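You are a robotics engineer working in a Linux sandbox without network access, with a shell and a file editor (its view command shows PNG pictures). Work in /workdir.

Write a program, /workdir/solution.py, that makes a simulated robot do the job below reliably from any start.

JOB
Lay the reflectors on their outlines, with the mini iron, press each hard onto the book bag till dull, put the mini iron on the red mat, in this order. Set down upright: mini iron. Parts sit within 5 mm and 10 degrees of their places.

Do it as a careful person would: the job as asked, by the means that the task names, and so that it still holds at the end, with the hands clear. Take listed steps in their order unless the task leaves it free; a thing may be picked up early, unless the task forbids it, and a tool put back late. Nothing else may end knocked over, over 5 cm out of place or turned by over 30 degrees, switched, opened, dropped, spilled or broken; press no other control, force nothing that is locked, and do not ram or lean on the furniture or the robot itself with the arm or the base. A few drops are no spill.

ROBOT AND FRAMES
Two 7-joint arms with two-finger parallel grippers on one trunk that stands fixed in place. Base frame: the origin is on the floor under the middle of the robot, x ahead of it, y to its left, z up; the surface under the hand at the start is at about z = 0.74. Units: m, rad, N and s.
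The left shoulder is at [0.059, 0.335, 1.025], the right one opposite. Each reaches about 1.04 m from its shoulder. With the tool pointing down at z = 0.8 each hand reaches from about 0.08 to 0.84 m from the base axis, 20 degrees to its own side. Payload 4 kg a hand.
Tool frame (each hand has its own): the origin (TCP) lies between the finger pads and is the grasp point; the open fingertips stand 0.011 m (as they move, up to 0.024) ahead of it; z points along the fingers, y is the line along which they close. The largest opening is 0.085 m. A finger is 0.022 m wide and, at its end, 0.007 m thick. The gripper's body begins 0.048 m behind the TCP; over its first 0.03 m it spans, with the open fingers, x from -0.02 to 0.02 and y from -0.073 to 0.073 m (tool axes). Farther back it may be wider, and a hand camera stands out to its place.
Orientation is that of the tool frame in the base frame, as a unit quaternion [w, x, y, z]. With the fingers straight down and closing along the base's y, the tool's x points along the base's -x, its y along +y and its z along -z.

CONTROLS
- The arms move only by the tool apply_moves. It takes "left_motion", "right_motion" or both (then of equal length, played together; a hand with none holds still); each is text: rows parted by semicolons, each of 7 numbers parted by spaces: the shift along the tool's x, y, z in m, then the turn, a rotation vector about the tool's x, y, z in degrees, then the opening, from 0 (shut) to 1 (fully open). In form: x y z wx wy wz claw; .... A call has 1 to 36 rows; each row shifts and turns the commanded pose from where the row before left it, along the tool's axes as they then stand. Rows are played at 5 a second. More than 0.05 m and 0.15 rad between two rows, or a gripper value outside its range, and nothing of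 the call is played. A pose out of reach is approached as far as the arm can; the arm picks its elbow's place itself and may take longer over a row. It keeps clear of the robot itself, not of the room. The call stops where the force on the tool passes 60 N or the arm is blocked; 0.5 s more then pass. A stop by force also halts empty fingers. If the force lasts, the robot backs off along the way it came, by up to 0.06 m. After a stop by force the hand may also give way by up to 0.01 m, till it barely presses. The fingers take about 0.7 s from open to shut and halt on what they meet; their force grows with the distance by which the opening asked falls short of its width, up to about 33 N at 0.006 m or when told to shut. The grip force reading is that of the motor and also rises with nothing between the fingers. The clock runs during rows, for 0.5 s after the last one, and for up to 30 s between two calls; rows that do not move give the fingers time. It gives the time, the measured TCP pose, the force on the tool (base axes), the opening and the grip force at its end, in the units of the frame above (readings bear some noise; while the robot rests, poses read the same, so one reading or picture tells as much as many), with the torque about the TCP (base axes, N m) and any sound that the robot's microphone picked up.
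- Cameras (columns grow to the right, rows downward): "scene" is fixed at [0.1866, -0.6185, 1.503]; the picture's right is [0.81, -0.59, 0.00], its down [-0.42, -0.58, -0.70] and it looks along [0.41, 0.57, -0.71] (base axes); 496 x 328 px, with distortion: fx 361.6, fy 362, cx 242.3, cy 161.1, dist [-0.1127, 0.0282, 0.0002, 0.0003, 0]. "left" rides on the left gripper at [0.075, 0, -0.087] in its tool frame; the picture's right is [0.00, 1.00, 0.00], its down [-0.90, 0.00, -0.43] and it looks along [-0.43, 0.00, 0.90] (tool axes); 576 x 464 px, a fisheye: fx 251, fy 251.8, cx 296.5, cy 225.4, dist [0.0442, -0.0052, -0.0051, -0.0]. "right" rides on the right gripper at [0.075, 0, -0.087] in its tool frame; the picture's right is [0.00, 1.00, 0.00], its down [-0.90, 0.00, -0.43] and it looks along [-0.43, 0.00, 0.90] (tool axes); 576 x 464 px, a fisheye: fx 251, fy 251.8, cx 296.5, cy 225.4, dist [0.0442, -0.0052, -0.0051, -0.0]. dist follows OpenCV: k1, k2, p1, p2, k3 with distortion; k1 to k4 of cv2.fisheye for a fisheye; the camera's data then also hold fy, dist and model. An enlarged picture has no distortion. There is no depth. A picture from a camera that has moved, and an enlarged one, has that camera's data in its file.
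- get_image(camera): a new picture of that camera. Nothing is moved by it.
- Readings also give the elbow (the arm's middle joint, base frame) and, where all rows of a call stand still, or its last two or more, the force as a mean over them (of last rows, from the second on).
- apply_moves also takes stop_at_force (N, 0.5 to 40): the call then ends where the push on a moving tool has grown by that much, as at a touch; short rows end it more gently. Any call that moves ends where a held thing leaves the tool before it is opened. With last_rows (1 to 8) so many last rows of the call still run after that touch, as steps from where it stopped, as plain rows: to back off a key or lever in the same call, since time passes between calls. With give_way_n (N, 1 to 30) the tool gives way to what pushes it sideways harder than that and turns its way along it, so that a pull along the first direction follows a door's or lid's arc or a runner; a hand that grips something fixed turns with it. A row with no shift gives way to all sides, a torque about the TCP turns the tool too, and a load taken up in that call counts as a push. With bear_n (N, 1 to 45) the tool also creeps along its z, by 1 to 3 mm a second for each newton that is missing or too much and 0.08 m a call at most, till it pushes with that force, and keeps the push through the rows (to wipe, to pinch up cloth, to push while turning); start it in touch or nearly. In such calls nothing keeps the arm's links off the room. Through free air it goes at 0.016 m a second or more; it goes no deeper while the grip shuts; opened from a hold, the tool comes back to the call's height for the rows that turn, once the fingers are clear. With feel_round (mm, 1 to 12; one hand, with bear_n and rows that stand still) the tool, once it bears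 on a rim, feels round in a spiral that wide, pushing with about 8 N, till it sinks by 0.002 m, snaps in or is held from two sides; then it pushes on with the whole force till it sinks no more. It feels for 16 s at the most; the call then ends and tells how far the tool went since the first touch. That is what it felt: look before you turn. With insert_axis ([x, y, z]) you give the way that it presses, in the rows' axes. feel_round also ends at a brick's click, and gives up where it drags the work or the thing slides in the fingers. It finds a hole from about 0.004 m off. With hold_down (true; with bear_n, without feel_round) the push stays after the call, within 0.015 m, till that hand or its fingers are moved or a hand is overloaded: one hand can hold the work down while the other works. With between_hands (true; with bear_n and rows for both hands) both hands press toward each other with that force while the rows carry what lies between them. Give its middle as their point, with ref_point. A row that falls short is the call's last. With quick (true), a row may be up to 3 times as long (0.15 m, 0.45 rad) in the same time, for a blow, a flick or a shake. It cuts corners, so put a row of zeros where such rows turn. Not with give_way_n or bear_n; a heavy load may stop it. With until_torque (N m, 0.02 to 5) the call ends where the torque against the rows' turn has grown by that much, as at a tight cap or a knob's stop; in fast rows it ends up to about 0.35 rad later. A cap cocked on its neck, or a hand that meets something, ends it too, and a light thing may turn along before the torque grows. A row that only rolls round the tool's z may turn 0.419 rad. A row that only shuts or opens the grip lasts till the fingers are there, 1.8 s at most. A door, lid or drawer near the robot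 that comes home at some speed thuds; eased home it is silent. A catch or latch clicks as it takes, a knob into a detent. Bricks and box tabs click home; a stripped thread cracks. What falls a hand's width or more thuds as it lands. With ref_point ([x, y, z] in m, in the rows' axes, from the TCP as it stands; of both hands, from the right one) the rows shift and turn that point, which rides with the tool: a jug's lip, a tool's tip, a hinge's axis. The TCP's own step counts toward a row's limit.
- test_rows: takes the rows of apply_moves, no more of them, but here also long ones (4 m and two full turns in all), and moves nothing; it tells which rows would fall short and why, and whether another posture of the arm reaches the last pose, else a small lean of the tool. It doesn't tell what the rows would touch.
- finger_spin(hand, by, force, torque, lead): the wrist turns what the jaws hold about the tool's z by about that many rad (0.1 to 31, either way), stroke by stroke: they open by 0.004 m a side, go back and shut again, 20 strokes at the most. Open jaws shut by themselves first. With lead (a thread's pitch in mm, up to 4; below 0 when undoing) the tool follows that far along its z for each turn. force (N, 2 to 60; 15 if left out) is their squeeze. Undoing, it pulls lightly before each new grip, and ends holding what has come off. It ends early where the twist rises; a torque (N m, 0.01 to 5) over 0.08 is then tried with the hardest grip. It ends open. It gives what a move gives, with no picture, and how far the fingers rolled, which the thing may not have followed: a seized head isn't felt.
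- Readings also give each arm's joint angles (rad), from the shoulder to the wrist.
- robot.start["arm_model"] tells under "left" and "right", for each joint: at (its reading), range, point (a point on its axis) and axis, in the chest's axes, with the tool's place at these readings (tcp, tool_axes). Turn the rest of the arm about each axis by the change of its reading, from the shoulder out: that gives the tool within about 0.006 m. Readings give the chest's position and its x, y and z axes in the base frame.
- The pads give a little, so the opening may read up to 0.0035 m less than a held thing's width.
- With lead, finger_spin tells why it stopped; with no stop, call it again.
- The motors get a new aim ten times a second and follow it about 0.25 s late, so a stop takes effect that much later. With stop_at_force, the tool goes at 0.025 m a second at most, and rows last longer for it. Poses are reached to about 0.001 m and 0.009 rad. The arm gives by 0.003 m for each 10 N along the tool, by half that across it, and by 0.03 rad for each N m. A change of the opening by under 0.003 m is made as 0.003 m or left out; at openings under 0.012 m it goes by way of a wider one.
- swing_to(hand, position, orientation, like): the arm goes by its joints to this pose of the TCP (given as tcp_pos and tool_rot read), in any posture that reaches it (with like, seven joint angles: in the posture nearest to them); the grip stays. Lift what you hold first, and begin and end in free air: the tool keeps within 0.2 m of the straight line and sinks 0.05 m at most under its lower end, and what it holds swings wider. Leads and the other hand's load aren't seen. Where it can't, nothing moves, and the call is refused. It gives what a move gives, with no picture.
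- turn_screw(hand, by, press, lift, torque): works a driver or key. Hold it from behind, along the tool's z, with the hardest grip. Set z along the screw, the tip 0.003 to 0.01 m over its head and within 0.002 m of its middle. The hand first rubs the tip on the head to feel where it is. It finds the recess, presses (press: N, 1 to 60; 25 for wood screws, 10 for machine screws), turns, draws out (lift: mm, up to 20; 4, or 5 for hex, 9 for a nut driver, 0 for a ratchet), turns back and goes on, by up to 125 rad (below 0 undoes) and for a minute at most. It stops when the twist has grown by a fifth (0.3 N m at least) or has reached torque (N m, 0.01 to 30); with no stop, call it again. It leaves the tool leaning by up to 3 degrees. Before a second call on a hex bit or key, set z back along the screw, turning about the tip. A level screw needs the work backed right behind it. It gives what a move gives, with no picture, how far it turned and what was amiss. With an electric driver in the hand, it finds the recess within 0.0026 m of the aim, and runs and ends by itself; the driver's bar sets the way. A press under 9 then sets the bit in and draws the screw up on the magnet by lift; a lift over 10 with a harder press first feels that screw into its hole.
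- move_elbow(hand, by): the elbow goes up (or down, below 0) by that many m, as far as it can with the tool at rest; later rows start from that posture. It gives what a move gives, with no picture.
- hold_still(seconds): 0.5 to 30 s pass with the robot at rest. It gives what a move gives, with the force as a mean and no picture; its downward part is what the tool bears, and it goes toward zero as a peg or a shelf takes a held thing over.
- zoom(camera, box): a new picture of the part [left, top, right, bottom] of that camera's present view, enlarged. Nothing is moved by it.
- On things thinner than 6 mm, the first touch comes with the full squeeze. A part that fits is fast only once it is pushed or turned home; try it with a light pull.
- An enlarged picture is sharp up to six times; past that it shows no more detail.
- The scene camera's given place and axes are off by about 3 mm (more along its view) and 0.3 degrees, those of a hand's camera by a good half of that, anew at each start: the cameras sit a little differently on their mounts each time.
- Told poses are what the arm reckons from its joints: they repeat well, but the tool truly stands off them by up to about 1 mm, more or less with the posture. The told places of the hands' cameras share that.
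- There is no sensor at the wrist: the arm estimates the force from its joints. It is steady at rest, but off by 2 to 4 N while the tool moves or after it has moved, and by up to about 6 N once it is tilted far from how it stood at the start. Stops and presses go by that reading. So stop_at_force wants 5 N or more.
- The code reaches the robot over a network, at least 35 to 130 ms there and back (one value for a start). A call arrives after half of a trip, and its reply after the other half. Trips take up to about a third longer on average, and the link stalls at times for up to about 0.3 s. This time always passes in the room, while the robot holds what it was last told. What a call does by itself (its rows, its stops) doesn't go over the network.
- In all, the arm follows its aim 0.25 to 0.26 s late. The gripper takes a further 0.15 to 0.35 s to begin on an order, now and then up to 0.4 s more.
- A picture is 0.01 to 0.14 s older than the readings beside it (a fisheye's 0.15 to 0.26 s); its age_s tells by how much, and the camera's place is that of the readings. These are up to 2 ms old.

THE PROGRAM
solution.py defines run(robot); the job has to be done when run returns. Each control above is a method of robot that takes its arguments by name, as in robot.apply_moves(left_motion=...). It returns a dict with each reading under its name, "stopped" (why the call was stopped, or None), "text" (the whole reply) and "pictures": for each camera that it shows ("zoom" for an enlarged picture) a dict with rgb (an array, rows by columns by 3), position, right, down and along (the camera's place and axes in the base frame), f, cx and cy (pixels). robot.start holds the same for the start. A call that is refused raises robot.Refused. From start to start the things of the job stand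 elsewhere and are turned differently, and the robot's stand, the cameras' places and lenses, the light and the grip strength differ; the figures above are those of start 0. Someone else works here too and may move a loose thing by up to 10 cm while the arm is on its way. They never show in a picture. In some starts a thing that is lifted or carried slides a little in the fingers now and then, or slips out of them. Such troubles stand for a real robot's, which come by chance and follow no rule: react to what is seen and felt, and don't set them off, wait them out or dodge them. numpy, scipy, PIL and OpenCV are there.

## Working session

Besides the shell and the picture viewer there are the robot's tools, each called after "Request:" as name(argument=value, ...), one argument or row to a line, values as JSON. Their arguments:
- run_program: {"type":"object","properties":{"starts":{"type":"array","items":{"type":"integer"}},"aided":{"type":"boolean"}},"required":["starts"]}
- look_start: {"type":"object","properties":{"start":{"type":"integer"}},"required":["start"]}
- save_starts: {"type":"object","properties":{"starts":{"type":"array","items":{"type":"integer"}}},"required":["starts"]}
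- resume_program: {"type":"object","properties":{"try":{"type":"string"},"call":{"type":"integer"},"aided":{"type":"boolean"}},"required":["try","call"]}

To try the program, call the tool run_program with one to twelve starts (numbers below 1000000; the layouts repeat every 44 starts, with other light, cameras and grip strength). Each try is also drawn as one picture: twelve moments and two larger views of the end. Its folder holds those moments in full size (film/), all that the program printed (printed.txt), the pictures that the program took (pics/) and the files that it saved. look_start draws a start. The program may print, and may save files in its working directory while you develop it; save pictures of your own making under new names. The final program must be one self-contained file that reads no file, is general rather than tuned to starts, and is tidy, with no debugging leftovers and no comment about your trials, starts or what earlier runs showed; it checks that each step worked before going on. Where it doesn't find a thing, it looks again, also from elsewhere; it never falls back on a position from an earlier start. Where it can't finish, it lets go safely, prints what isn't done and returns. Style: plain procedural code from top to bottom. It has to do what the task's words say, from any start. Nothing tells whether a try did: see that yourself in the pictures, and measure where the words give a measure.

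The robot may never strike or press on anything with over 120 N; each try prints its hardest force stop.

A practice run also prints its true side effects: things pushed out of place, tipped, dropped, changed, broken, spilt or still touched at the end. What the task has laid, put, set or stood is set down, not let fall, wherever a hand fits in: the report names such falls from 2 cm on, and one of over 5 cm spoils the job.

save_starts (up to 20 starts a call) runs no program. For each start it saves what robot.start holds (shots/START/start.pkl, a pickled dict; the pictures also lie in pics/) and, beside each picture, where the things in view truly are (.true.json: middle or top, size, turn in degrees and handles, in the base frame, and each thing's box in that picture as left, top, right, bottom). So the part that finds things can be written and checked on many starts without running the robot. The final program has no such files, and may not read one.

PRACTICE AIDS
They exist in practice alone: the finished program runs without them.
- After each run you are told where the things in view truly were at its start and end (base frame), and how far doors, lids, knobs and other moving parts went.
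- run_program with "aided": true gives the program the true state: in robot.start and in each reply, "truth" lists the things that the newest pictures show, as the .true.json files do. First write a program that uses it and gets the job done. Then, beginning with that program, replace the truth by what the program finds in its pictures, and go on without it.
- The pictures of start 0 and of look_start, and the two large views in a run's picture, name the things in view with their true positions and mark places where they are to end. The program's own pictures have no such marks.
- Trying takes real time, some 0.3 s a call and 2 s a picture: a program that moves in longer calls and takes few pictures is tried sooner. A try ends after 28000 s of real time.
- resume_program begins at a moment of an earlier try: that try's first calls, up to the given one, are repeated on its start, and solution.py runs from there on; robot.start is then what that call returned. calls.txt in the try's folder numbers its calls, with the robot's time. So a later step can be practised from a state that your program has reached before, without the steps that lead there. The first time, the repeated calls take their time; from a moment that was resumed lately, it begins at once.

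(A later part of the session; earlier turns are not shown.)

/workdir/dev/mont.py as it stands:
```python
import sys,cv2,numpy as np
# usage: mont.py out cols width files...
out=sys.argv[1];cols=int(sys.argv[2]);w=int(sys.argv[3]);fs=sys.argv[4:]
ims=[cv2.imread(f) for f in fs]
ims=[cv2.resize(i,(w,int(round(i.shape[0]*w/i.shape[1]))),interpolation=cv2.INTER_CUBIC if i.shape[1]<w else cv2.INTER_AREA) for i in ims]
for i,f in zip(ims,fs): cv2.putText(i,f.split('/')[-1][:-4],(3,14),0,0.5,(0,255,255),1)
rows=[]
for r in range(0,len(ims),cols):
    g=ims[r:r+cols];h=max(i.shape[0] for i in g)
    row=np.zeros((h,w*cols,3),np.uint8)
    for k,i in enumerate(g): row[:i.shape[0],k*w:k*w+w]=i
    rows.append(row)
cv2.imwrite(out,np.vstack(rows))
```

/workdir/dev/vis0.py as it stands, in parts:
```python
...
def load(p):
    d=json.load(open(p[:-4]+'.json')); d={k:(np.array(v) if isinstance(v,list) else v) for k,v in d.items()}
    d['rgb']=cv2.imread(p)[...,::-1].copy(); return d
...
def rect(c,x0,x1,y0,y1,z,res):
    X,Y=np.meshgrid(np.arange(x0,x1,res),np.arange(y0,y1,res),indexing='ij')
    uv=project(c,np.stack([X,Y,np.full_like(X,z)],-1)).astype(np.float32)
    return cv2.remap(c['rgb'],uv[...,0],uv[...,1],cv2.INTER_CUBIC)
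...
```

View /workdir/dev/a.png

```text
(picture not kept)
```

```bash
cd /workdir; ls runs dev; python3 - <<'E'
import pickle,numpy as np
for s in range(0,44,2):
    d=pickle.load(open(f'shots/{s}/start.pkl','rb'))
    print(s,np.round(d['left_joint angles'],1),np.round(d['right_joint angles'],1),d['left_tool_rot'],d['right_tool_rot'],d['pictures']['left']['rgb'].shape,d['pictures']['left']['f'],d['pictures']['left'].get('model'),d['pictures']['scene']['rgb'].shape,d['pictures']['scene'].get('model'))
d=pickle.load(open(f'shots/25/start.pkl','rb'));print(d['text'])
E
```

```text
dev:
a.png
lib0.py
m_left_0.png
m_left_1.png
m_left_2.png
m_right_0.png
m_right_1.png
m_right_2.png
m_scene_0.png
m_scene_1.png
m_scene_2.png
mont.py
summ.py
t1.py
vis0.py

runs:
002_start1
005_start8
006_start1
007_start1
008_start1
009_start1
0 [-0.2  0.5 -0.8  1.4  0.4  1.4  2.5] [ 0.6  0.5  1.   1.5 -0.4  1.3 -2.7] [0.0, 0.001, 1.0, 0.0] [0.001, 0.0, 1.0, 0.0] (464, 576, 3) 251.0 fisheye (328, 496, 3) radial
2 [-0.6  0.4 -1.1  1.5  0.4  1.4  2.6] [-0.3  0.5 -0.9  1.4  0.4  1.4  2.5] [0.0, -0.001, 1.0, 0.0] [0.0, 0.0, 1.0, 0.001] (464, 576, 3) 251.0 fisheye (328, 496, 3) radial
4 [ 0.1  0.3 -0.4  1.5  0.1  1.4  2.6] [-0.7  0.6 -1.3  1.6  0.6  1.4  2.5] [0.0, -0.002, 1.0, 0.0] [0.0, -0.001, 1.0, 0.0] (464, 576, 3) 251.0 fisheye (328, 496, 3) radial
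6 [-0.   0.3 -0.6  1.4  0.2  1.5  2.6] [-0.4  0.5 -1.   1.5  0.4  1.4  2.5] [0.0, 0.0, 1.0, 0.0] [0.001, 0.0, 1.0, 0.0] (464, 576, 3) 251.0 fisheye (328, 496, 3) radial
8 [-0.6  0.7 -1.3  1.4  0.7  1.6  2.5] [-0.   0.5 -0.7  1.3  0.3  1.4  2.5] [0.001, -0.001, 1.0, 0.001] [0.0, 0.0, 1.0, 0.0] (464, 576, 3) 251.0 fisheye (328, 496, 3) radial
10 [ 0.2  0.4 -0.5  1.4  0.2  1.4  2.4] [-0.3  0.5 -1.   1.5  0.5  1.4  2.5] [0.0, 0.0, 1.0, 0.0] [0.0, -0.001, 1.0, 0.0] (464, 576, 3) 251.0 fisheye (328, 496, 3) radial
12 [-0.5  0.4 -0.9  1.5  0.3  1.4  2.7] [ 0.3  0.4 -0.4  1.3  0.1  1.5  2.5] [0.0, -0.001, 1.0, 0.0] [0.0, 0.0, 1.0, 0.0] (464, 576, 3) 251.0 fisheye (328, 496, 3) radial
14 [ 0.1  0.2 -0.4  1.5  0.1  1.5  2.7] [-0.2  0.5 -0.8  1.3  0.4  1.4  2.5] [-0.001, 0.002, 1.0, 0.0] [0.0, 0.0, 1.0, 0.0] (464, 576, 3) 251.0 fisheye (328, 496, 3) radial
16 [-0.1  0.3 -0.7  1.5  0.2  1.4  2.6] [-0.7  0.7 -1.5  1.6  0.7  1.5  2.4] [0.001, -0.001, 1.0, 0.0] [0.0, 0.0, 1.0, 0.001] (464, 576, 3) 251.0 fisheye (328, 496, 3) radial
18 [ 0.1  0.3 -0.5  1.3  0.2  1.5  2.5] [-0.3  0.6 -1.   1.4  0.5  1.4  2.5] [0.0, 0.0, 1.0, 0.0] [0.001, -0.001, 1.0, 0.001] (464, 576, 3) 251.0 fisheye (328, 496, 3) radial
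20 [ 0.   0.4 -0.7  1.4  0.3  1.4  2.4] [-0.5  0.5 -1.2  1.4  0.5  1.5  2.5] [0.0, 0.0, 1.0, 0.0] [0.0, 0.001, 1.0, 0.001] (464, 576, 3) 251.0 fisheye (328, 496, 3) radial
22 [-0.2  0.4 -0.6  1.4  0.2  1.4  2.7] [ 0.   0.3 -0.6  1.4  0.2  1.5  2.5] [0.0, 0.0, 1.0, 0.0] [0.0, 0.0, 1.0, 0.0] (464, 576, 3) 251.0 fisheye (328, 496, 3) radial
24 [-0.1  0.5 -0.8  1.4  0.4  1.3  2.5] [-0.2  0.3 -0.8  1.4  0.2  1.5  2.5] [0.002, 0.0, 1.0, 0.0] [0.001, -0.001, 1.0, 0.0] (464, 576, 3) 251.0 fisheye (328, 496, 3) radial
26 [ 0.2  0.4 -0.4  1.3  0.2  1.6  2.5] [-0.7  0.5 -1.3  1.5  0.5  1.4  2.5] [0.001, 0.001, 1.0, 0.0] [0.002, 0.0, 1.0, 0.001] (464, 576, 3) 251.0 fisheye (328, 496, 3) radial
28 [-0.2  0.5 -0.8  1.4  0.4  1.3  2.5] [-0.   0.3 -0.7  1.4  0.2  1.5  2.5] [0.0, 0.0, 1.0, -0.001] [0.001, -0.002, 1.0, 0.0] (464, 576, 3) 251.0 fisheye (328, 496, 3) radial
30 [-0.4  0.2 -0.9  1.5  0.2  1.5  2.6] [-0.2  0.3 -0.8  1.5  0.2  1.5  2.5] [-0.001, 0.0, 1.0, 0.0] [0.0, 0.0, 1.0, 0.001] (464, 576, 3) 251.0 fisheye (328, 496, 3) radial
32 [-0.5  0.6 -1.2  1.5  0.6  1.4  2.4] [-0.4  0.3 -1.   1.6  0.3  1.4  2.5] [0.0, -0.001, 1.0, 0.0] [0.002, 0.0, 1.0, -0.001] (464, 576, 3) 251.0 fisheye (328, 496, 3) radial
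34 [ 0.1  0.1 -0.2  1.5  0.   1.5  2.8] [-0.3  0.6 -1.   1.5  0.5  1.4  2.5] [0.002, 0.0, 1.0, 0.0] [0.0, 0.0, 1.0, 0.0] (464, 576, 3) 251.0 fisheye (328, 496, 3) radial
36 [-0.2  0.4 -0.5  1.4  0.2  1.4  2.8] [-0.6  0.4 -1.3  1.6  0.3  1.5  2.4] [0.0, 0.0, 1.0, 0.0] [0.0, -0.002, 1.0, 0.0] (464, 576, 3) 251.0 fisheye (328, 496, 3) radial
38 [-0.7  0.5 -1.5  1.6  0.5  1.6  2.3] [-0.5  0.5 -1.2  1.4  0.5  1.5  2.5] [0.0, 0.0, 1.0, 0.0] [0.001, 0.001, 1.0, 0.0] (464, 576, 3) 251.0 fisheye (328, 496, 3) radial
40 [-0.   0.3 -0.6  1.4  0.1  1.5  2.6] [-0.3  0.6 -1.   1.5  0.5  1.3  2.5] [0.0, -0.001, 1.0, 0.0] [0.0, -0.001, 1.0, -0.001] (464, 576, 3) 251.0 fisheye (328, 496, 3) radial
42 [ 0.   0.2 -0.5  1.5  0.1  1.4  2.6] [-0.1  0.3 -0.8  1.5  0.2  1.4  2.5] [0.001, -0.002, 1.0, -0.001] [0.0, 0.0, 1.0, 0.0] (464, 576, 3) 251.0 fisheye (328, 496, 3) radial
time: 0.0
left_tcp_pos: [0.2882, 0.5919, 1.0767]
left_tool_rot: [0.0, 0.0, 1.0, 0.0]
left_force: [0.1, 0.0, 0.0]
left_ft_torque: [0.01, 0.01, 0.03]
left_opening: 0.0852
left_finger_force: 0.1
left_joint angles: [-0.899, 0.093, -0.045, 1.663, 0.003, 1.386, -2.288]
left_elbow: [0.08, 0.3639, 1.4441]
right_tcp_pos: [0.4328, -0.1547, 1.0828]
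right_tool_rot: [0.001, -0.001, 1.0, 0.0]
right_force: [0.2, 0.0, -0.2]
right_ft_torque: [0.02, 0.03, 0.01]
right_opening: 0.0852
right_finger_force: 0.2
right_joint angles: [-0.061, 0.309, -0.691, 1.445, 0.197, 1.456, 2.513]
right_elbow: [0.1839, -0.3439, 1.427]
chest position: [0.0, -0.0002, 1.0248]
chest axes: [[1.0, 0.0004, 0.0], [-0.0004, 1.0, 0.0], [0.0, 0.0, 1.0]]
```

```bash
cd /workdir; cat > dev/lib1.py <<'E'
import numpy as np, cv2, json
from scipy.spatial.transform import Rotation as Rot
np.set_printoptions(precision=4,suppress=True,linewidth=200)
S={};AIM={};LOG=open('log.txt','w')
UP=np.array([0,0,1.])
def log(*a): print(*a,file=LOG,flush=True)
def note(r):
    S.update({k:v for k,v in r.items() if k!='pictures'}); return r
def pose(h):
    q=S[h+'_tool_rot']
    return np.array(S[h+'_tcp_pos'],float),Rot.from_quat([q[1],q[2],q[3],q[0]]).as_matrix()
def unit(a): return np.array([np.cos(np.radians(a)),np.sin(np.radians(a)),0])
def axes(a,t):
    t=np.radians(t);x=unit(a)*np.cos(t)+UP*np.sin(t);z=unit(a)*np.sin(t)-UP*np.cos(t)
    return np.column_stack([x,np.cross(z,x),z])
def tip(w): return 0.011+np.sqrt(0.05715**2-(0.0376-(0.085-w)/2)**2)-0.04304
def txt(rows): return ';'.join(' '.join(f'{v:.6f}' for v in r) for r in rows)
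def extra(r): return [l for l in r['text'].split('\n') if not l.startswith(('left','right','chest','time','stopped'))]
def send(robot,h,rows,**kw):
    r=note(robot.apply_moves(**{h+'_motion':txt(rows)},**kw));return r
def move(robot,h,p,a,t,w,still=0,step=0.04,sync=True,**kw):
    p=np.array(p,float);p0,a0,t0=AIM[h]
    n=max(1,int(np.ceil(max(np.linalg.norm(p-p0)/step,np.hypot(a-a0,t-t0)/7.5))))
    rows=[];Rc=axes(a0,t0)
    for i in range(1,n+1):
        Rn=axes(a0+(a-a0)*i/n,t0+(t-t0)*i/n)
        rows.append([*(Rc.T@(p-p0)/n),*Rot.from_matrix(Rc.T@Rn).as_rotvec(degrees=True),min(1,w/0.085)]);Rc=Rn
    rows+=[[0,0,0,0,0,0,min(1,w/0.085)]]*still
    for i in range(0,len(rows),36):
        r=send(robot,h,rows[i:i+36],**kw)
        if r['stopped']: break
    q,Q=pose(h);AIM[h]=(p,a,t)
    if r['stopped']:
        d=p-p0;s=np.clip((q-p0)@d/max(d@d,1e-12),0,1)
        AIM[h]=(p0+s*d,a0+(a-a0)*s,t0+(t-t0)*s)
    elif sync and np.linalg.norm(q-p)>0.003: AIM[h]=(q,a,t)
    log(f"t={r['time']} {h} got {q} err {(1000*(q-p)).round(1)} rot {Rot.from_matrix(Q@axes(a,t).T).as_rotvec(degrees=True).round(1)} o {S[h+'_opening']} ff {S[h+'_finger_force']} F {S[h+'_force']} q {np.round(S[h+'_joint angles'],1)} {(r['stopped'] or '')[:70]}",extra(r))
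    return r
def swing(robot,h,p,a,t,like):
    q=Rot.from_matrix(axes(a,t)).as_quat()
    r=note(robot.swing_to(hand=h,position=[float(v) for v in p],orientation=[float(v) for v in (q[3],q[0],q[1],q[2])],like=like))
    AIM[h]=(np.array(p,float),a,t);log('swing',r['time'],S[h+'_tcp_pos'],S[h+'_joint angles'],r['stopped'],extra(r))
def resync(h):
    p,R=pose(h);AIM[h]=(p,float(np.round(np.degrees(np.arctan2(R[1,0],R[0,0])))),float(np.round(np.degrees(np.arcsin(R[2,0])))))
def truth(name): return [t for t in S['truth'] if t['name']==name and 'centre' in t]
def show(name): log('   ',name,[(t['centre'],t['yaw'],t['tilt'],t['foot_top_z']) for t in truth(name)])
def zoom(robot,c,box): return note(robot.zoom(camera=c,box=box))
SH={'left':np.array([0.06,0.332,1.025]),'right':np.array([0.06,-0.332,1.025])}
def wrist(h,p,a,t): return np.linalg.norm(p-0.3095*axes(a,t)[:,2]-SH[h])
E
cat dev/lib1.py > solution.py; cat >> solution.py <<'E'
W={'chevron':0.056,'dot':0.038,'bar':0.032}
def tcp_for(c,a,t,w,depth):
    # c: contact point at the plate's bottom
    R=axes(a,t);s=np.sin(np.radians(t));h=depth+0.001
    off=0.011 if t==0 else 0.5*min(0.022,h/np.tan(np.radians(t)))-0.5*h*np.tan(np.radians(t))
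    corner=c-depth*UP-off*unit(a)
    return corner-tip(w)*R[:,2]+0.011*R[:,0]
def run(robot):
    note(robot.start)
    T={k:sorted([np.array(t['centre']) for t in truth('reflective '+k)],key=lambda c:-c[1]) for k in W}
    b=np.array(truth('book bag')[0]['centre']);bx,by=b[0],b[1]
    G={'chevron':[(bx+0.01,by+d) for d in(0.055,0,-0.055)],'dot':[(bx+0.01,by+d) for d in(0.115,-0.115)],'bar':[(bx-0.07,by+d) for d in(0.095,0,-0.095)]}
    park={'left':[0.42,0.38,0.98],'right':[0.42,-0.38,0.98]}
    swing(robot,'left',park['left'],-90,0,[-0.5,0.3,-0.4,1.6,0.2,1.2,1.3])
    swing(robot,'right',park['right'],90,0,[-0.5,0.3,-0.4,1.6,0.2,1.2,1.3])
    for k in W:
        for c,g in zip(T[k],G[k]):
            w=W[k];c=np.array([c[0],c[1],0.756]);g=np.array([*g,0.765]);best=None
            for t in range(0,36,5):
                for h,sg in(('left',-1),('right',1)):
                    if k=='chevron': a0=a1=90*sg;c1=c+[0,0.01,0];g1=g+[0,0.01,0]
                    if k=='dot': a0=a1=90*sg;c1=c;g1=g
                    if k=='bar': a0=0;a1=90*sg;c1=c-0.026*unit(a0);g1=g-0.026*unit(a1)
                    p0=tcp_for(c1,a0,t,w,0.003);p1=tcp_for(g1,a1,t,w,0.003)
                    if best is None and max(wrist(h,p0+0.05*UP,a0,t),wrist(h,p1+0.04*UP,a1,t))<0.718: best=(h,a0,a1,t,p0,p1)
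            h,a0,a1,t,p0,p1=best;log('=====',k,best);print(k,h,t)
            o='right' if h=='left' else 'left'
            if np.linalg.norm(AIM[o][0]-park[o])>0.01: move(robot,o,park[o],AIM[o][1],0,0.085)
            move(robot,h,p0+0.05*UP,a0,t,w+0.014)
            move(robot,h,p0,a0,t,w+0.014,step=0.02,still=1)
            send(robot,h,[[0,0,0,0,0,0,(w+d)/0.085] for d in (0.008,0.004,0.0,-0.004,-0.008,-0.008)])
            move(robot,h,p0+0.035*UP,a0,t,0,step=0.015)
            move(robot,h,p1+0.02*UP,a1,t,0,still=1);zoom(robot,h,[196,170,396,370]);show('reflective '+k)
            move(robot,h,p1+0.003*UP-0.008*UP,a1,t,0,step=0.004,stop_at_force=5);show('reflective '+k)
            move(robot,h,AIM[h][0],a1,t,w+0.012,still=2)
            move(robot,h,p1+0.05*UP,a1,t,w+0.012);show('reflective '+k)
            d=min((np.array(x['centre'])-g for x in truth('reflective '+k)),key=np.linalg.norm);print('  off',d*1000)
    move(robot,'left',park['left'],-90,0,0.085)
E
```

```text
(no output)
```

Request:
run_program(
  starts=[0,17],
  aided=true,
)

```text
start 0: the program ran to its end; ended at 161 s after 79 calls; force stops 0; side effects: none; picture: runs/010_start0/film.png
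truly, at the start (base frame, m): book bag middle [0.654, -0.13, 0.756], turned -90.0 degrees; reflective chevron middle [0.657, 0.233, 0.757], turned -90.0 degrees; reflective chevron middle [0.657, 0.165, 0.757], turned -90.0 degrees; reflective chevron middle [0.657, 0.097, 0.757], turned -90.0 degrees; reflective dot middle [0.572, 0.21, 0.757], turned -90.0 degrees; reflective dot middle [0.572, 0.12, 0.757], turned -90.0 degrees; reflective bar middle [0.747, 0.233, 0.757], turned -90.0 degrees; reflective bar middle [0.747, 0.165, 0.757], turned -90.0 degrees; reflective bar middle [0.747, 0.097, 0.757], turned -90.0 degrees; mini iron middle [0.641, -0.42, 0.792], turned 0.0 degrees; red mat top [0.637, -0.42, 0.754], turned 0.0 degrees; mini iron slider middle [0.681, -0.42, 0.792], slid to 0.011 (shut 0.0, open 0.011); red mat middle [0.637, -0.42, 0.751], turned 0.0 degrees; reflector board middle [0.657, -0.13, 0.748], turned -90.0 degrees
truly, at the end (base frame, m): book bag middle [0.654, -0.13, 0.756], turned -90.0 degrees; reflective chevron middle [0.664, -0.075, 0.766], turned -90.0 degrees; reflective chevron middle [0.664, -0.13, 0.766], turned -91.0 degrees; reflective chevron middle [0.664, -0.185, 0.766], turned -90.0 degrees; reflective dot middle [0.664, -0.016, 0.766], turned -90.0 degrees; reflective dot middle [0.665, -0.245, 0.766], turned -90.0 degrees; reflective bar middle [0.583, -0.036, 0.766], turned -180.0 degrees; reflective bar middle [0.582, -0.131, 0.766], turned 180.0 degrees; reflective bar middle [0.582, -0.226, 0.766], turned 180.0 degrees; mini iron middle [0.641, -0.42, 0.792], turned 0.0 degrees; red mat top [0.637, -0.42, 0.754], turned 0.0 degrees; red mat middle [0.637, -0.42, 0.751], turned 0.0 degrees; mini iron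 slider middle [0.681, -0.42, 0.792], slid to 0.011 (shut 0.0, open 0.011); reflector board middle [0.657, -0.13, 0.748], turned -90.0 degrees
truly, parts that move: mini iron slider slides from 0 (shut) to 11 (open) mm: 11 at the start, 11 to 11 on the way, 11 at the end
chevron left 5
  off [0. 0. 1.]
chevron left 15
  off [0. 0. 1.]
chevron right 10
  off [0. 0. 1.]
dot left 0
  off [ 0. -1.  1.]
dot right 0
  off [1. 0. 1.]
bar left 0
  off [-1. -1.  1.]
bar left 0
  off [-2. -1.  1.]
bar left 10
  off [-2. -1.  1.]

start 17: the program ran to its end; ended at 146 s after 75 calls; force stops 0; side effects: none; picture: runs/010_start17/film.png
truly, at the start (base frame, m): book bag middle [0.654, 0.07, 0.756], turned -90.0 degrees; reflective chevron middle [0.657, 0.433, 0.757], turned -90.0 degrees; reflective chevron middle [0.657, 0.365, 0.757], turned -90.0 degrees; reflective chevron middle [0.657, 0.297, 0.757], turned -90.0 degrees; reflective dot middle [0.572, 0.41, 0.757], turned -90.0 degrees; reflective dot middle [0.572, 0.32, 0.757], turned -90.0 degrees; reflective bar middle [0.747, 0.433, 0.757], turned -90.0 degrees; reflective bar middle [0.747, 0.365, 0.757], turned -90.0 degrees; reflective bar middle [0.747, 0.297, 0.757], turned -90.0 degrees; mini iron middle [0.641, -0.22, 0.792], turned 0.0 degrees; red mat top [0.637, -0.22, 0.754], turned 0.0 degrees; mini iron slider middle [0.681, -0.22, 0.792], slid to 0.011 (shut 0.0, open 0.011); red mat middle [0.637, -0.22, 0.751], turned 0.0 degrees; reflector board middle [0.657, 0.07, 0.748], turned -90.0 degrees
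truly, at the end (base frame, m): book bag middle [0.654, 0.07, 0.756], turned -90.0 degrees; reflective chevron middle [0.664, 0.125, 0.766], turned -90.0 degrees; reflective chevron middle [0.664, 0.069, 0.766], turned -90.0 degrees; reflective chevron middle [0.664, 0.016, 0.766], turned -90.0 degrees; reflective dot middle [0.664, 0.185, 0.766], turned -90.0 degrees; reflective dot middle [0.665, -0.045, 0.766], turned -90.0 degrees; reflective bar middle [0.584, 0.165, 0.766], turned -180.0 degrees; reflective bar middle [0.584, 0.07, 0.766], turned -180.0 degrees; reflective bar middle [0.584, -0.024, 0.766], turned -180.0 degrees; mini iron middle [0.641, -0.22, 0.792], turned 0.0 degrees; red mat top [0.637, -0.22, 0.754], turned 0.0 degrees; red mat middle [0.637, -0.22, 0.751], turned 0.0 degrees; mini iron slider middle [0.681, -0.22, 0.792], slid to 0.011 (shut 0.0, open 0.011)
truly, parts that move: mini iron slider slides from 0 (shut) to 11 (open) mm: 11 at the start, 11 to 11 on the way, 11 at the end
chevron left 0
  off [0. 0. 1.]
chevron left 0
  off [ 0. -1.  1.]
chevron left 0
  off [0. 1. 1.]
dot left 0
  off [0. 0. 1.]
dot left 5
  off [1. 0. 1.]
bar left 0
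  off [-0.  0.  1.]
bar left 0
  off [-0.  0.  1.]
bar left 0
  off [-0.  1.  1.]
```

```bash
cd /workdir; head -14 runs/010_start17/log.txt | cut -c1-230; cat dev/lib1.py > solution.py; cat >> solution.py <<'E'
def run(robot):
    note(robot.start);resync('left');resync('right')
    move(robot,'left',[0.60,0.37,0.96],-165,0,0.085,still=1)
    def look(): zoom(robot,'left',[0,100,220,320])
    look()
    h='right';t=20
    def at(x,y,z,a):
        R=axes(a,t);return np.array([x,y,z+0.0315])-tip(0.0275)*R[:,2]+0.011*R[:,0]
    p=at(0.622,-0.22,0.754,0)
    move(robot,h,p+0.08*UP,0,t,0.05)
    move(robot,h,p+0.01*UP,0,t,0.05,step=0.02)
    move(robot,h,p-0.01*UP,0,t,0.04,step=0.004,stop_at_force=5)
    move(robot,h,AIM[h][0]+0.0005*UP,0,t,0,still=3)
    move(robot,h,p+0.04*UP,0,t,0,step=0.02,still=1);show('mini iron')
    note(robot.get_image(camera='right'))
    def state(tag):
        log(tag,S['time'],S[h+'_tcp_pos'],S[h+'_force'],S[h+'_ft_torque'],S['stopped'],extra(S));show('mini iron')
    def press(x,y,a,F,n):
        log('PRESS',x,y,a,F,n)
        q=at(x,y,0.7674,a)
        move(robot,h,q+0.02*UP,a,t,0,still=1)
        move(robot,h,q-0.01*UP,a,t,0,step=0.004,stop_at_force=6)
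        R=axes(a,t)
        send(robot,h,[[0]*7]*n,bear_n=F,insert_axis=[float(v) for v in R.T@-UP]);state('bear')
        d=0.0003*F*UP
        AIM[h]=(AIM[h][0]-d,a,t)
        move(robot,h,q+0.03*UP,a,t,0,step=0.02)
        move(robot,h,at(0.62,-0.16,0.80,a),a,t,0)
        look()
        for k in('chevron','dot','bar'): show('reflective '+k)
    press(0.664,0.185,40,25,15)
    press(0.584,0.165,20,25,15)
    press(0.584,0.07,90,25,15)
    press(0.664,0.07,90,25,15)
    press(0.664,-0.045,0,15,3)
    press(0.664,-0.045,0,15,25)
    press(0.584,-0.025,90,25,3)
    show('book bag')
E
```

```text
swing 13.3 [0.4197, 0.3801, 0.9803] [-0.627, 0.257, -0.599, 1.838, 0.159, 1.094, 1.538] None []
swing 16.8 [0.4198, -0.3799, 0.9803] [-0.628, 0.26, -0.606, 1.836, 0.166, 1.098, 1.534] None []
===== chevron ('left', -90, -90, 0, array([0.657 , 0.443 , 0.7732]), array([0.664 , 0.135 , 0.7822]))
t=19.7 left got [0.6568 0.4435 0.824 ] err [-0.2  0.5  0.8] rot [-0.2 -0.   0.2] o 0.0705 ff 0.0 F [1.5, 1.2, -0.2] q [-0.4  1.  -0.4  1.2  0.4  1.1  1.5]  []
t=21.1 left got [0.6564 0.4433 0.774 ] err [-0.6  0.3  0.8] rot [-0.2 -0.   0.2] o 0.0705 ff 0.0 F [-0.5, 0.6, 0.9] q [-0.4  1.  -0.4  1.2  0.4  1.   1.5]  []
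t=25.1 left got [0.6568 0.4433 0.8081] err [-0.2  0.3 -0.1] rot [-0.2 -0.   0.2] o 0.056 ff 20.2 F [0.3, 0.8, -0.1] q [-0.4  1.  -0.4  1.2  0.4  1.1  1.5]  []
t=27.6 left got [0.6639 0.1349 0.8019] err [-0.1 -0.1 -0.3] rot [-0.2 -0.   0.2] o 0.056 ff 20.6 F [0.5, 0.4, 0.2] q [ 0.1  1.  -0.4  1.   0.4  1.1  1. ]  []
    reflective chevron [([0.664, 0.125, 0.785], -90.0, 0, [0.784, 0.786]), ([0.657, 0.365, 0.757], -90.0, 0, [0.756, 0.758]), ([0.657, 0.297, 0.757], -90.0, 0, [0.756, 0.758])]
t=29.8 left got [0.6642 0.1349 0.785 ] err [ 0.2 -0.1  7.8] rot [-0.2 -0.   0.2] o 0.056 ff 20.6 F [-0.2, 1.4, 0.8] q [ 0.1  1.1 -0.4  1.   0.4  1.1  1. ] stopped in row 7 (left hand): the force on the tool changed by as much []
    reflective chevron [([0.664, 0.124, 0.768], -90.0, 0, [0.767, 0.769]), ([0.657, 0.365, 0.757], -90.0, 0, [0.756, 0.758]), ([0.657, 0.297, 0.757], -90.0, 0, [0.756, 0.758])]
t=31.4 left got [0.6642 0.1349 0.785 ] err [ 0.2 -0.1  0. ] rot [-0.2 -0.   0.2] o 0.0679 ff 0.1 F [0.0, 1.3, 0.3] q [ 0.1  1.1 -0.4  1.   0.4  1.1  1. ]  []
t=32.4 left got [0.6638 0.1355 0.8318] err [-0.2  0.5 -0.4] rot [-0.2 -0.   0.2] o 0.0679 ff 0.0 F [-0.4, 0.8, -1.7] q [ 0.1  1.  -0.4  1.   0.4  1.2  1.1]  []
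    reflective chevron [([0.664, 0.125, 0.766], -90.0, 0, [0.765, 0.767]), ([0.657, 0.365, 0.757], -90.0, 0, [0.756, 0.758]), ([0.657, 0.297, 0.757], -90.0, 0, [0.756, 0.758])]
===== chevron ('left', -90, -90, 0, array([0.657 , 0.375 , 0.7732]), array([0.664 , 0.08  , 0.7822]))
```

Request:
resume_program(
  try="runs/010_start17",
  call=75,
  aided=true,
)

```text
start 17: the program ran to its end; ended at 246 s after 50 calls; force stops 0; side effects: mini iron is still touched; picture: runs/011_start17/film.png
truly, at the start (base frame, m): book bag middle [0.654, 0.07, 0.756], turned -90.0 degrees; reflective chevron middle [0.657, 0.433, 0.757], turned -90.0 degrees; reflective chevron middle [0.657, 0.365, 0.757], turned -90.0 degrees; reflective chevron middle [0.657, 0.297, 0.757], turned -90.0 degrees; reflective dot middle [0.572, 0.41, 0.757], turned -90.0 degrees; reflective dot middle [0.572, 0.32, 0.757], turned -90.0 degrees; reflective bar middle [0.747, 0.433, 0.757], turned -90.0 degrees; reflective bar middle [0.747, 0.365, 0.757], turned -90.0 degrees; reflective bar middle [0.747, 0.297, 0.757], turned -90.0 degrees; mini iron middle [0.641, -0.22, 0.792], turned 0.0 degrees; red mat top [0.637, -0.22, 0.754], turned 0.0 degrees; mini iron slider middle [0.681, -0.22, 0.792], slid to 0.011 (shut 0.0, open 0.011); red mat middle [0.637, -0.22, 0.751], turned 0.0 degrees; reflector board middle [0.657, 0.07, 0.748], turned -90.0 degrees
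truly, at the end (base frame, m): book bag middle [0.655, 0.07, 0.756], turned -90.0 degrees; reflective chevron middle [0.665, 0.125, 0.766], turned -90.0 degrees; reflective chevron middle [0.665, 0.07, 0.766], turned -90.0 degrees; reflective chevron middle [0.664, 0.016, 0.766], turned -90.0 degrees; reflective dot middle [0.664, 0.186, 0.766], turned -90.0 degrees; reflective dot middle [0.665, -0.044, 0.766], turned -90.0 degrees; reflective bar middle [0.585, 0.166, 0.766], turned -180.0 degrees; reflective bar middle [0.584, 0.07, 0.766], turned -180.0 degrees; reflective bar middle [0.584, -0.024, 0.766], turned -180.0 degrees; mini iron middle [0.62, -0.141, 0.84], turned 90.0 degrees; red mat top [0.637, -0.22, 0.754], turned 0.0 degrees; mini iron slider middle [0.62, -0.101, 0.839], slid to 0.011 (shut 0.0, open 0.011); red mat middle [0.637, -0.22, 0.751], turned 0.0 degrees; reflector board middle [0.657, 0.07, 0.748], turned -90.0 degrees; reflector leaflet middle [0.929, 0.06, 0.873], turned -90.0 degrees
truly, parts that move: mini iron slider slides from 0 (shut) to 11 (open) mm: 11 at the start, 11 to 11 on the way, 11 at the end
```

```bash
cd /workdir; grep -E "PRESS|bear|mini iron|stopped in" runs/011_start17/log.txt | cut -c1-200; python3 dev/mont.py dev/a.png 3 560 runs/011_start17/pics/*zoom*.png $(ls runs/011_start17/pics/*right.png | tail -1)
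```

```text
t=155.6 right got [ 0.6236 -0.2188  0.8103] err [-0.4  1.2  8.1] rot [-0.2 -0.   0.2] o 0.0403 ff 0.1 F [-0.8, -1.4, 2.3] q [ 0.3  0.7  0.   1.8  0.2  0.3 -0.4] stopped in row 5 (right hand): the forc
    mini iron [([0.64, -0.219, 0.832], 0.0, 0, [0.794, 0.871])]
PRESS 0.664 0.185 40 25 15
t=164.2 right got [0.6639 0.1865 0.825 ] err [-1.6  0.2  9.4] rot [-0.2  0.2  0.3] o 0.0275 ff 20.6 F [0.2, -0.3, -1.2] q [ 0.7  1.2 -0.2  0.7  0.2  1.  -0.1] stopped in row 8 (right hand): the force 
bear 167.8 [0.6668, 0.1889, 0.8247] [-1.3, -4.4, 20.3] [0.11, 0.73, 0.08] None []
    mini iron [([0.68, 0.2, 0.805], 40.0, 0, [0.767, 0.843])]
PRESS 0.584 0.165 20 25 15
t=178.5 right got [0.585  0.1654 0.8251] err [-0.9 -0.3  9.5] rot [-0.2 -0.4 -0. ] o 0.0275 ff 20.7 F [-0.7, -0.9, -1.3] q [ 0.9  1.   0.1  1.1  0.1  0.8 -0.6] stopped in row 8 (right hand): the force
bear 182.1 [0.5885, 0.1681, 0.8246] [-0.8, -1.7, 18.7] [-0.3, -0.06, 0.13] None []
    mini iron [([0.604, 0.174, 0.805], 20.0, 0, [0.767, 0.843])]
PRESS 0.584 0.07 90 25 15
t=192.4 right got [0.5838 0.0718 0.8251] err [-0.2 -0.2  9.5] rot [ 0.4 -0.1 -0. ] o 0.0275 ff 20.9 F [0.8, -1.3, -1.8] q [ 0.2  1.  -0.6  1.2  0.3  0.9  0.9] stopped in row 8 (right hand): the force 
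bear 196.0 [0.5854, 0.0733, 0.8248] [-1.9, -4.6, 20.4] [0.2, 0.6, 0.22] None []
    mini iron [([0.586, 0.09, 0.805], 90.0, 0, [0.767, 0.843])]
PRESS 0.664 0.07 90 25 15
t=203.7 right got [0.6634 0.0719 0.8249] err [-0.6 -0.1  9.3] rot [ 0.4 -0.   0. ] o 0.0275 ff 20.2 F [0.7, -0.3, -1.9] q [ 0.3  1.2 -0.6  0.8  0.3  1.1  1. ] stopped in row 8 (right hand): the force 
bear 207.3 [0.6658, 0.0732, 0.8249] [-3.1, -3.3, 21.2] [0.2, 0.77, 0.22] None []
    mini iron [([0.666, 0.09, 0.805], 90.0, 0, [0.767, 0.843])]
PRESS 0.664 -0.045 0 15 3
t=217.9 right got [ 0.6663 -0.046   0.8251] err [ 0.3 -1.   9.5] rot [-0.1  0.1 -0. ] o 0.0275 ff 20.7 F [-1.9, -0.1, -0.9] q [ 0.6  0.9  0.2  1.3  0.   0.7 -0.5] stopped in row 8 (right hand): the fo
bear 219.1 [0.6673, -0.0453, 0.8249] [-3.6, -1.6, 10.2] [0.0, 0.16, 0.08] None []
    mini iron [([0.684, -0.045, 0.805], 0.0, 0, [0.767, 0.843])]
PRESS 0.664 -0.045 0 15 25
t=227.2 right got [ 0.6667 -0.0437  0.8249] err [0.7 1.3 9.3] rot [ 0.  -0.1  0. ] o 0.0275 ff 20.6 F [0.0, -0.4, -1.4] q [ 0.6  0.9  0.2  1.3  0.   0.6 -0.5] stopped in row 8 (right hand): the force 
bear 232.8 [0.6679, -0.0432, 0.8247] [-1.6, -1.0, 10.7] [-0.22, 0.25, 0.01] None []
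    mini iron [([0.685, -0.043, 0.805], 0.0, 0, [0.767, 0.843])]
PRESS 0.584 -0.025 90 25 3
t=241.7 right got [ 0.5851 -0.0216  0.825 ] err [1.1 1.4 9.4] rot [0.2 0.1 0.2] o 0.0275 ff 21.2 F [1.1, -1.3, -2.1] q [ 0.   0.9 -0.6  1.4  0.3  0.8  1. ] stopped in row 8 (right hand): the force on 
bear 242.9 [0.5861, -0.0212, 0.8249] [-3.4, -4.3, 19.1] [0.09, 0.42, 0.15] None []
    mini iron [([0.586, -0.005, 0.805], 90.0, 0, [0.767, 0.843])]
```

View /workdir/dev/a.png

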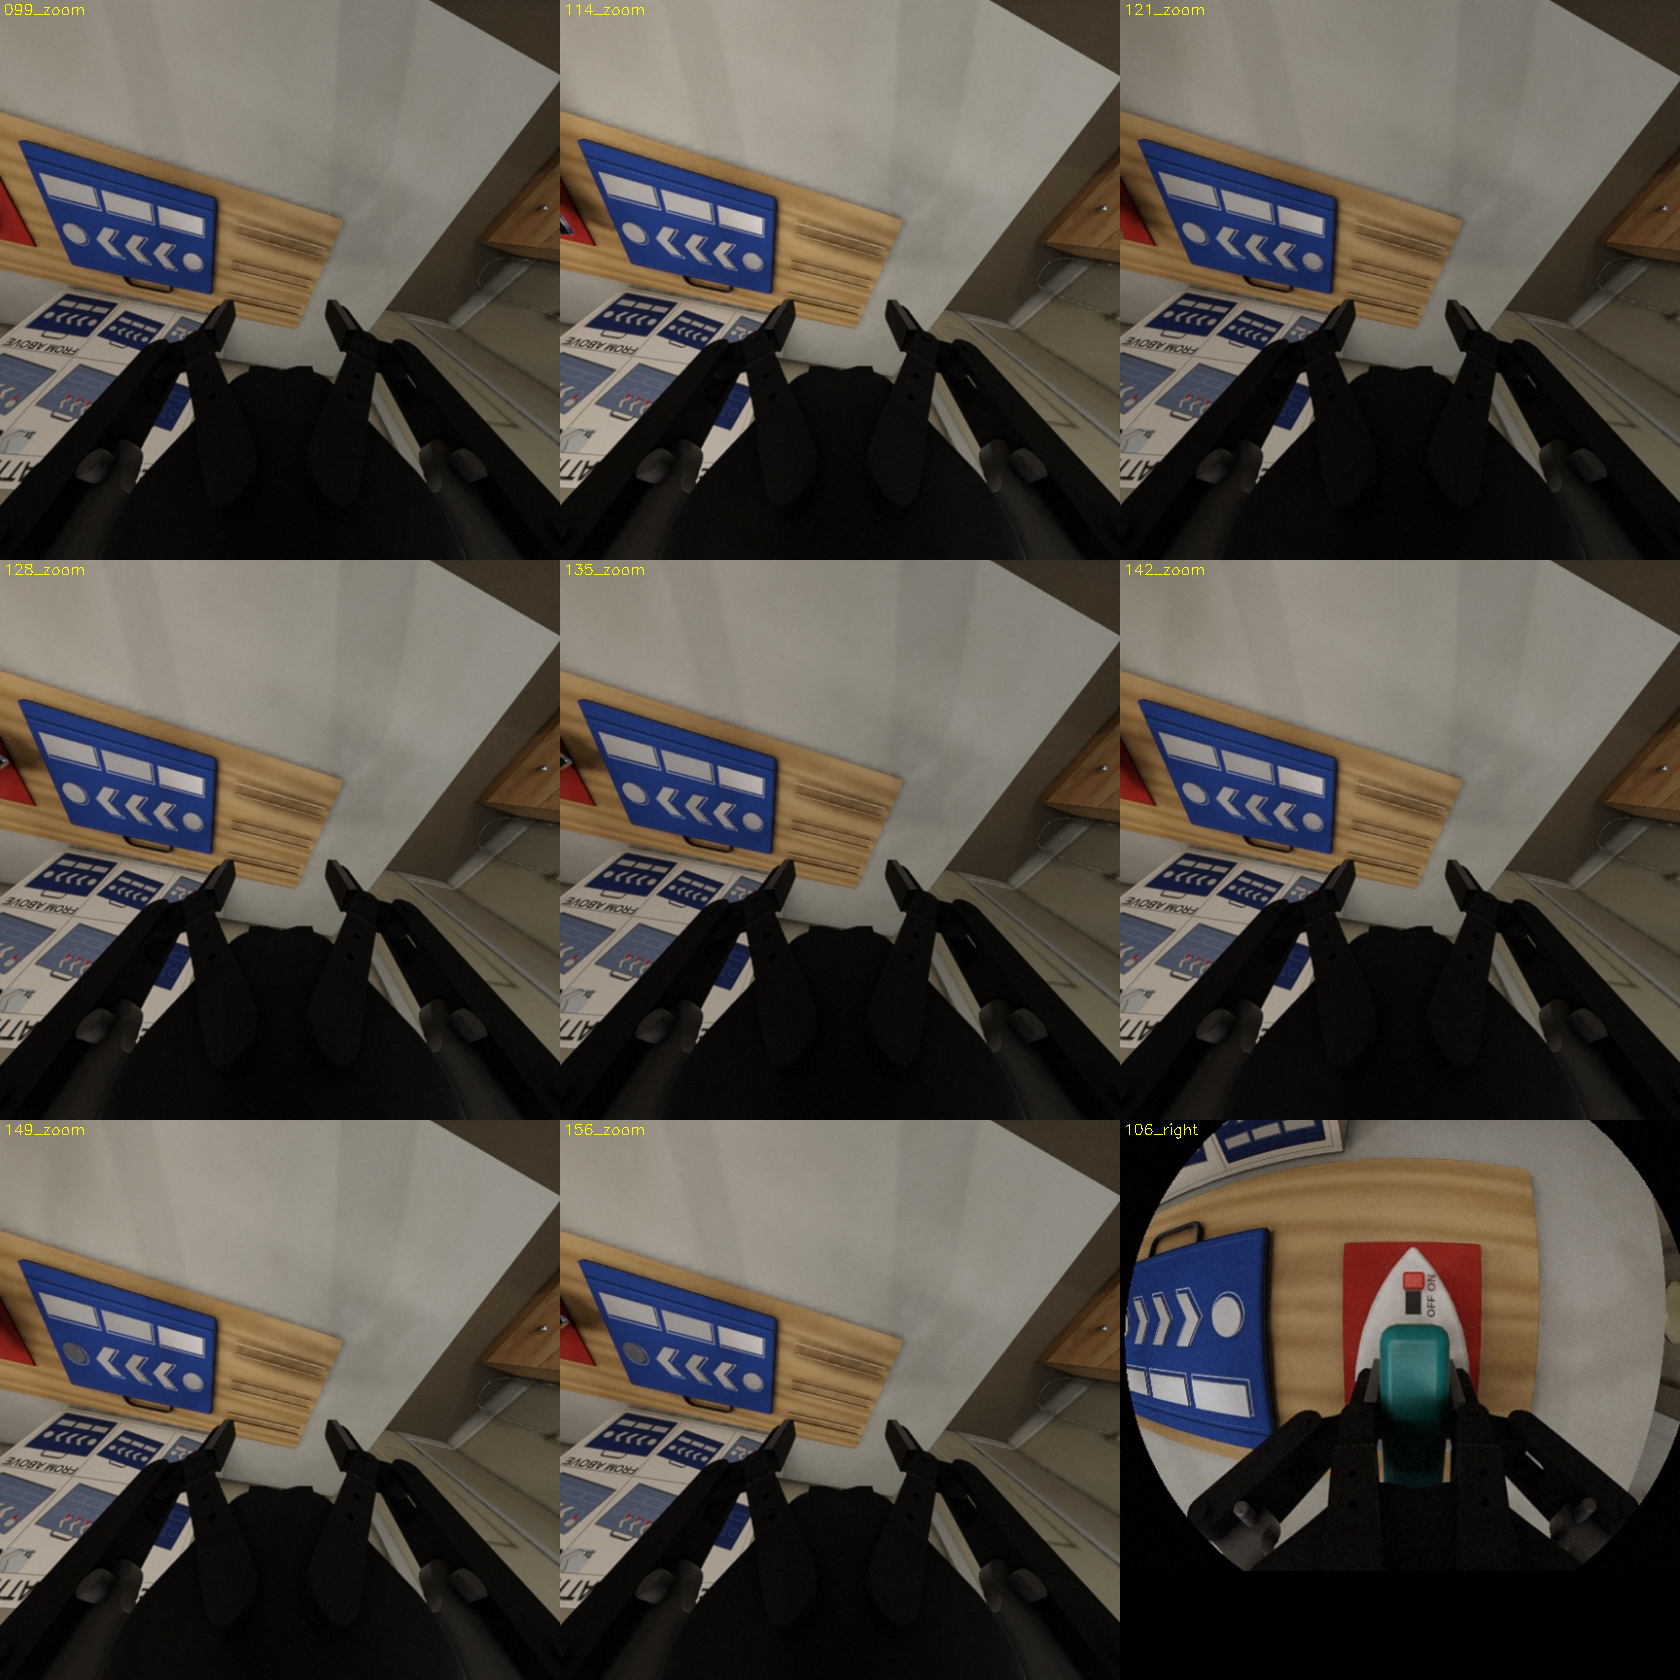

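```bash
cd /workdir; tail -1 runs/011_start17/calls.txt; cat dev/lib1.py > solution.py; cat >> solution.py <<'E'
def run(robot):
    note(robot.start);resync('left');resync('right')
    h='right';t=20
    def look():
        move(robot,'left',[0.60,0.22,0.98],-165,0,0.085,still=1)
        zoom(robot,'left',[90,130,280,320])
        move(robot,'left',[0.55,0.40,0.98],-165,0,0.085)
    def at(x,y,z,a):
        R=axes(a,t);return np.array([x,y,z+0.0315])-tip(0.0275)*R[:,2]+0.011*R[:,0]
    def state(tag):
        log(tag,S['time'],S[h+'_tcp_pos'],S[h+'_force'],S[h+'_ft_torque'],S['stopped'],extra(S));show('mini iron')
    def press(x,y,a,F,n,hold=0):
        log('PRESS',x,y,a,F,n,hold)
        q=at(x,y,0.7674,a)
        move(robot,h,q+0.02*UP,a,t,0,still=1)
        move(robot,h,q-0.01*UP,a,t,0,step=0.004,stop_at_force=6)
        R=axes(a,t)
        send(robot,h,[[0]*7]*n,bear_n=F,insert_axis=[float(v) for v in R.T@-UP]);state('bear')
        if hold: note(robot.hold_still(seconds=hold));state('hold')
        d=0.0003*F*UP
        AIM[h]=(AIM[h][0]-d,a,t)
        move(robot,h,q+0.03*UP,a,t,0,step=0.02)
        move(robot,h,at(0.62,-0.16,0.80,a),a,t,0)
        look()
    press(0.664,0.185,40,25,15)
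    press(0.584,0.165,20,25,15)
    press(0.584,0.07,90,25,15)
    press(0.664,0.07,90,25,15)
    press(0.584,-0.025,90,25,30)
    press(0.664,0.015,0,25,30)
    press(0.664,0.125,30,25,30)
    press(0.664,-0.045,0,30,36,30)
    show('book bag')
    for k in('chevron','dot','bar'): show('reflective '+k)
E
```

```text
125 246.3 s zoom
```

Request:
resume_program(
  try="runs/011_start17",
  call=125,
  aided=true,
)

```text
start 17: the program ran to its end; ended at 424 s after 65 calls; force stops 0; side effects: mini iron is still touched; picture: runs/012_start17/film.png
truly, at the start (base frame, m): book bag middle [0.654, 0.07, 0.756], turned -90.0 degrees; reflective chevron middle [0.657, 0.433, 0.757], turned -90.0 degrees; reflective chevron middle [0.657, 0.365, 0.757], turned -90.0 degrees; reflective chevron middle [0.657, 0.297, 0.757], turned -90.0 degrees; reflective dot middle [0.572, 0.41, 0.757], turned -90.0 degrees; reflective dot middle [0.572, 0.32, 0.757], turned -90.0 degrees; reflective bar middle [0.747, 0.433, 0.757], turned -90.0 degrees; reflective bar middle [0.747, 0.365, 0.757], turned -90.0 degrees; reflective bar middle [0.747, 0.297, 0.757], turned -90.0 degrees; mini iron middle [0.641, -0.22, 0.792], turned 0.0 degrees; red mat top [0.637, -0.22, 0.754], turned 0.0 degrees; mini iron slider middle [0.681, -0.22, 0.792], slid to 0.011 (shut 0.0, open 0.011); red mat middle [0.637, -0.22, 0.751], turned 0.0 degrees; reflector board middle [0.657, 0.07, 0.748], turned -90.0 degrees
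truly, at the end (base frame, m): book bag middle [0.657, 0.072, 0.756], turned -90.0 degrees; reflective chevron middle [0.667, 0.127, 0.766], turned -90.0 degrees; reflective chevron middle [0.667, 0.071, 0.766], turned -90.0 degrees; reflective chevron middle [0.667, 0.018, 0.766], turned -90.0 degrees; reflective dot middle [0.666, 0.187, 0.766], turned -90.0 degrees; reflective dot middle [0.668, -0.043, 0.766], turned -89.0 degrees; reflective bar middle [0.587, 0.167, 0.766], turned -180.0 degrees; reflective bar middle [0.587, 0.072, 0.766], turned -180.0 degrees; reflective bar middle [0.587, -0.022, 0.766], turned -180.0 degrees; mini iron middle [0.638, -0.16, 0.837], turned 0.0 degrees; red mat top [0.637, -0.22, 0.754], turned 0.0 degrees; mini iron slider middle [0.678, -0.159, 0.836], slid to 0.011 (shut 0.0, open 0.011); red mat middle [0.637, -0.22, 0.751], turned 0.0 degrees; reflector board middle [0.657, 0.07, 0.748], turned -90.0 degrees; reflector leaflet middle [0.929, 0.06, 0.873], turned -90.0 degrees
truly, parts that move: mini iron slider slides from 0 (shut) to 11 (open) mm: 11 at the start, 11 to 11 on the way, 11 at the end
```

```bash
cd /workdir; grep -E "PRESS|bear|hold" runs/012_start17/log.txt | cut -c1-200; python3 - <<'E'
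import sys,glob; sys.path.insert(0,'dev')
from vis0 import *
fs=sorted(glob.glob('runs/012_start17/pics/*zoom.png'))
ims=[rect(load(f),0.54,0.72,-0.09,0.23,0.767,0.0006) for f in fs]
ims+=[np.zeros_like(ims[0])]*(-len(ims)%3)
cv2.imwrite('dev/a.png',np.vstack([np.hstack(ims[i:i+3]) for i in range(0,len(ims),3)])[...,::-1])
E
```

```text
PRESS 0.664 0.185 40 25 15 0
bear 255.7 [0.6684, 0.1876, 0.8245] [-2.0, -3.6, 21.5] [0.13, 0.48, 0.08] None []
PRESS 0.584 0.165 20 25 15 0
bear 273.4 [0.5879, 0.1676, 0.8248] [-1.9, -2.6, 20.3] [-0.01, -0.17, -0.03] None []
PRESS 0.584 0.07 90 25 15 0
bear 289.4 [0.5852, 0.0728, 0.8249] [-3.8, -3.6, 20.6] [-0.04, 0.59, 0.13] None []
PRESS 0.664 0.07 90 25 15 0
bear 305.9 [0.6667, 0.073, 0.8247] [-2.3, -4.1, 20.8] [-0.07, 0.56, 0.17] None []
PRESS 0.584 -0.025 90 25 30 0
bear 325.1 [0.5864, -0.0235, 0.8247] [-4.7, -3.2, 21.1] [-0.1, 0.28, 0.08] None []
PRESS 0.664 0.015 0 25 30 0
bear 344.8 [0.6697, 0.0174, 0.8243] [-2.3, -1.6, 19.4] [-0.09, -0.27, 0.08] None []
PRESS 0.664 0.125 30 25 30 0
bear 364.5 [0.67, 0.1287, 0.8248] [-1.1, -2.5, 21.8] [-0.15, 0.6, 0.08] None []
PRESS 0.664 -0.045 0 30 36 30
bear 385.2 [0.6706, -0.0429, 0.8248] [-5.7, -2.7, 27.8] [-0.31, 0.24, -0.17] None []
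hold 415.8 [0.6716, -0.0426, 0.8249] [-2.4, -1.0, 25.7] [-0.28, 0.13, -0.08] None []
```

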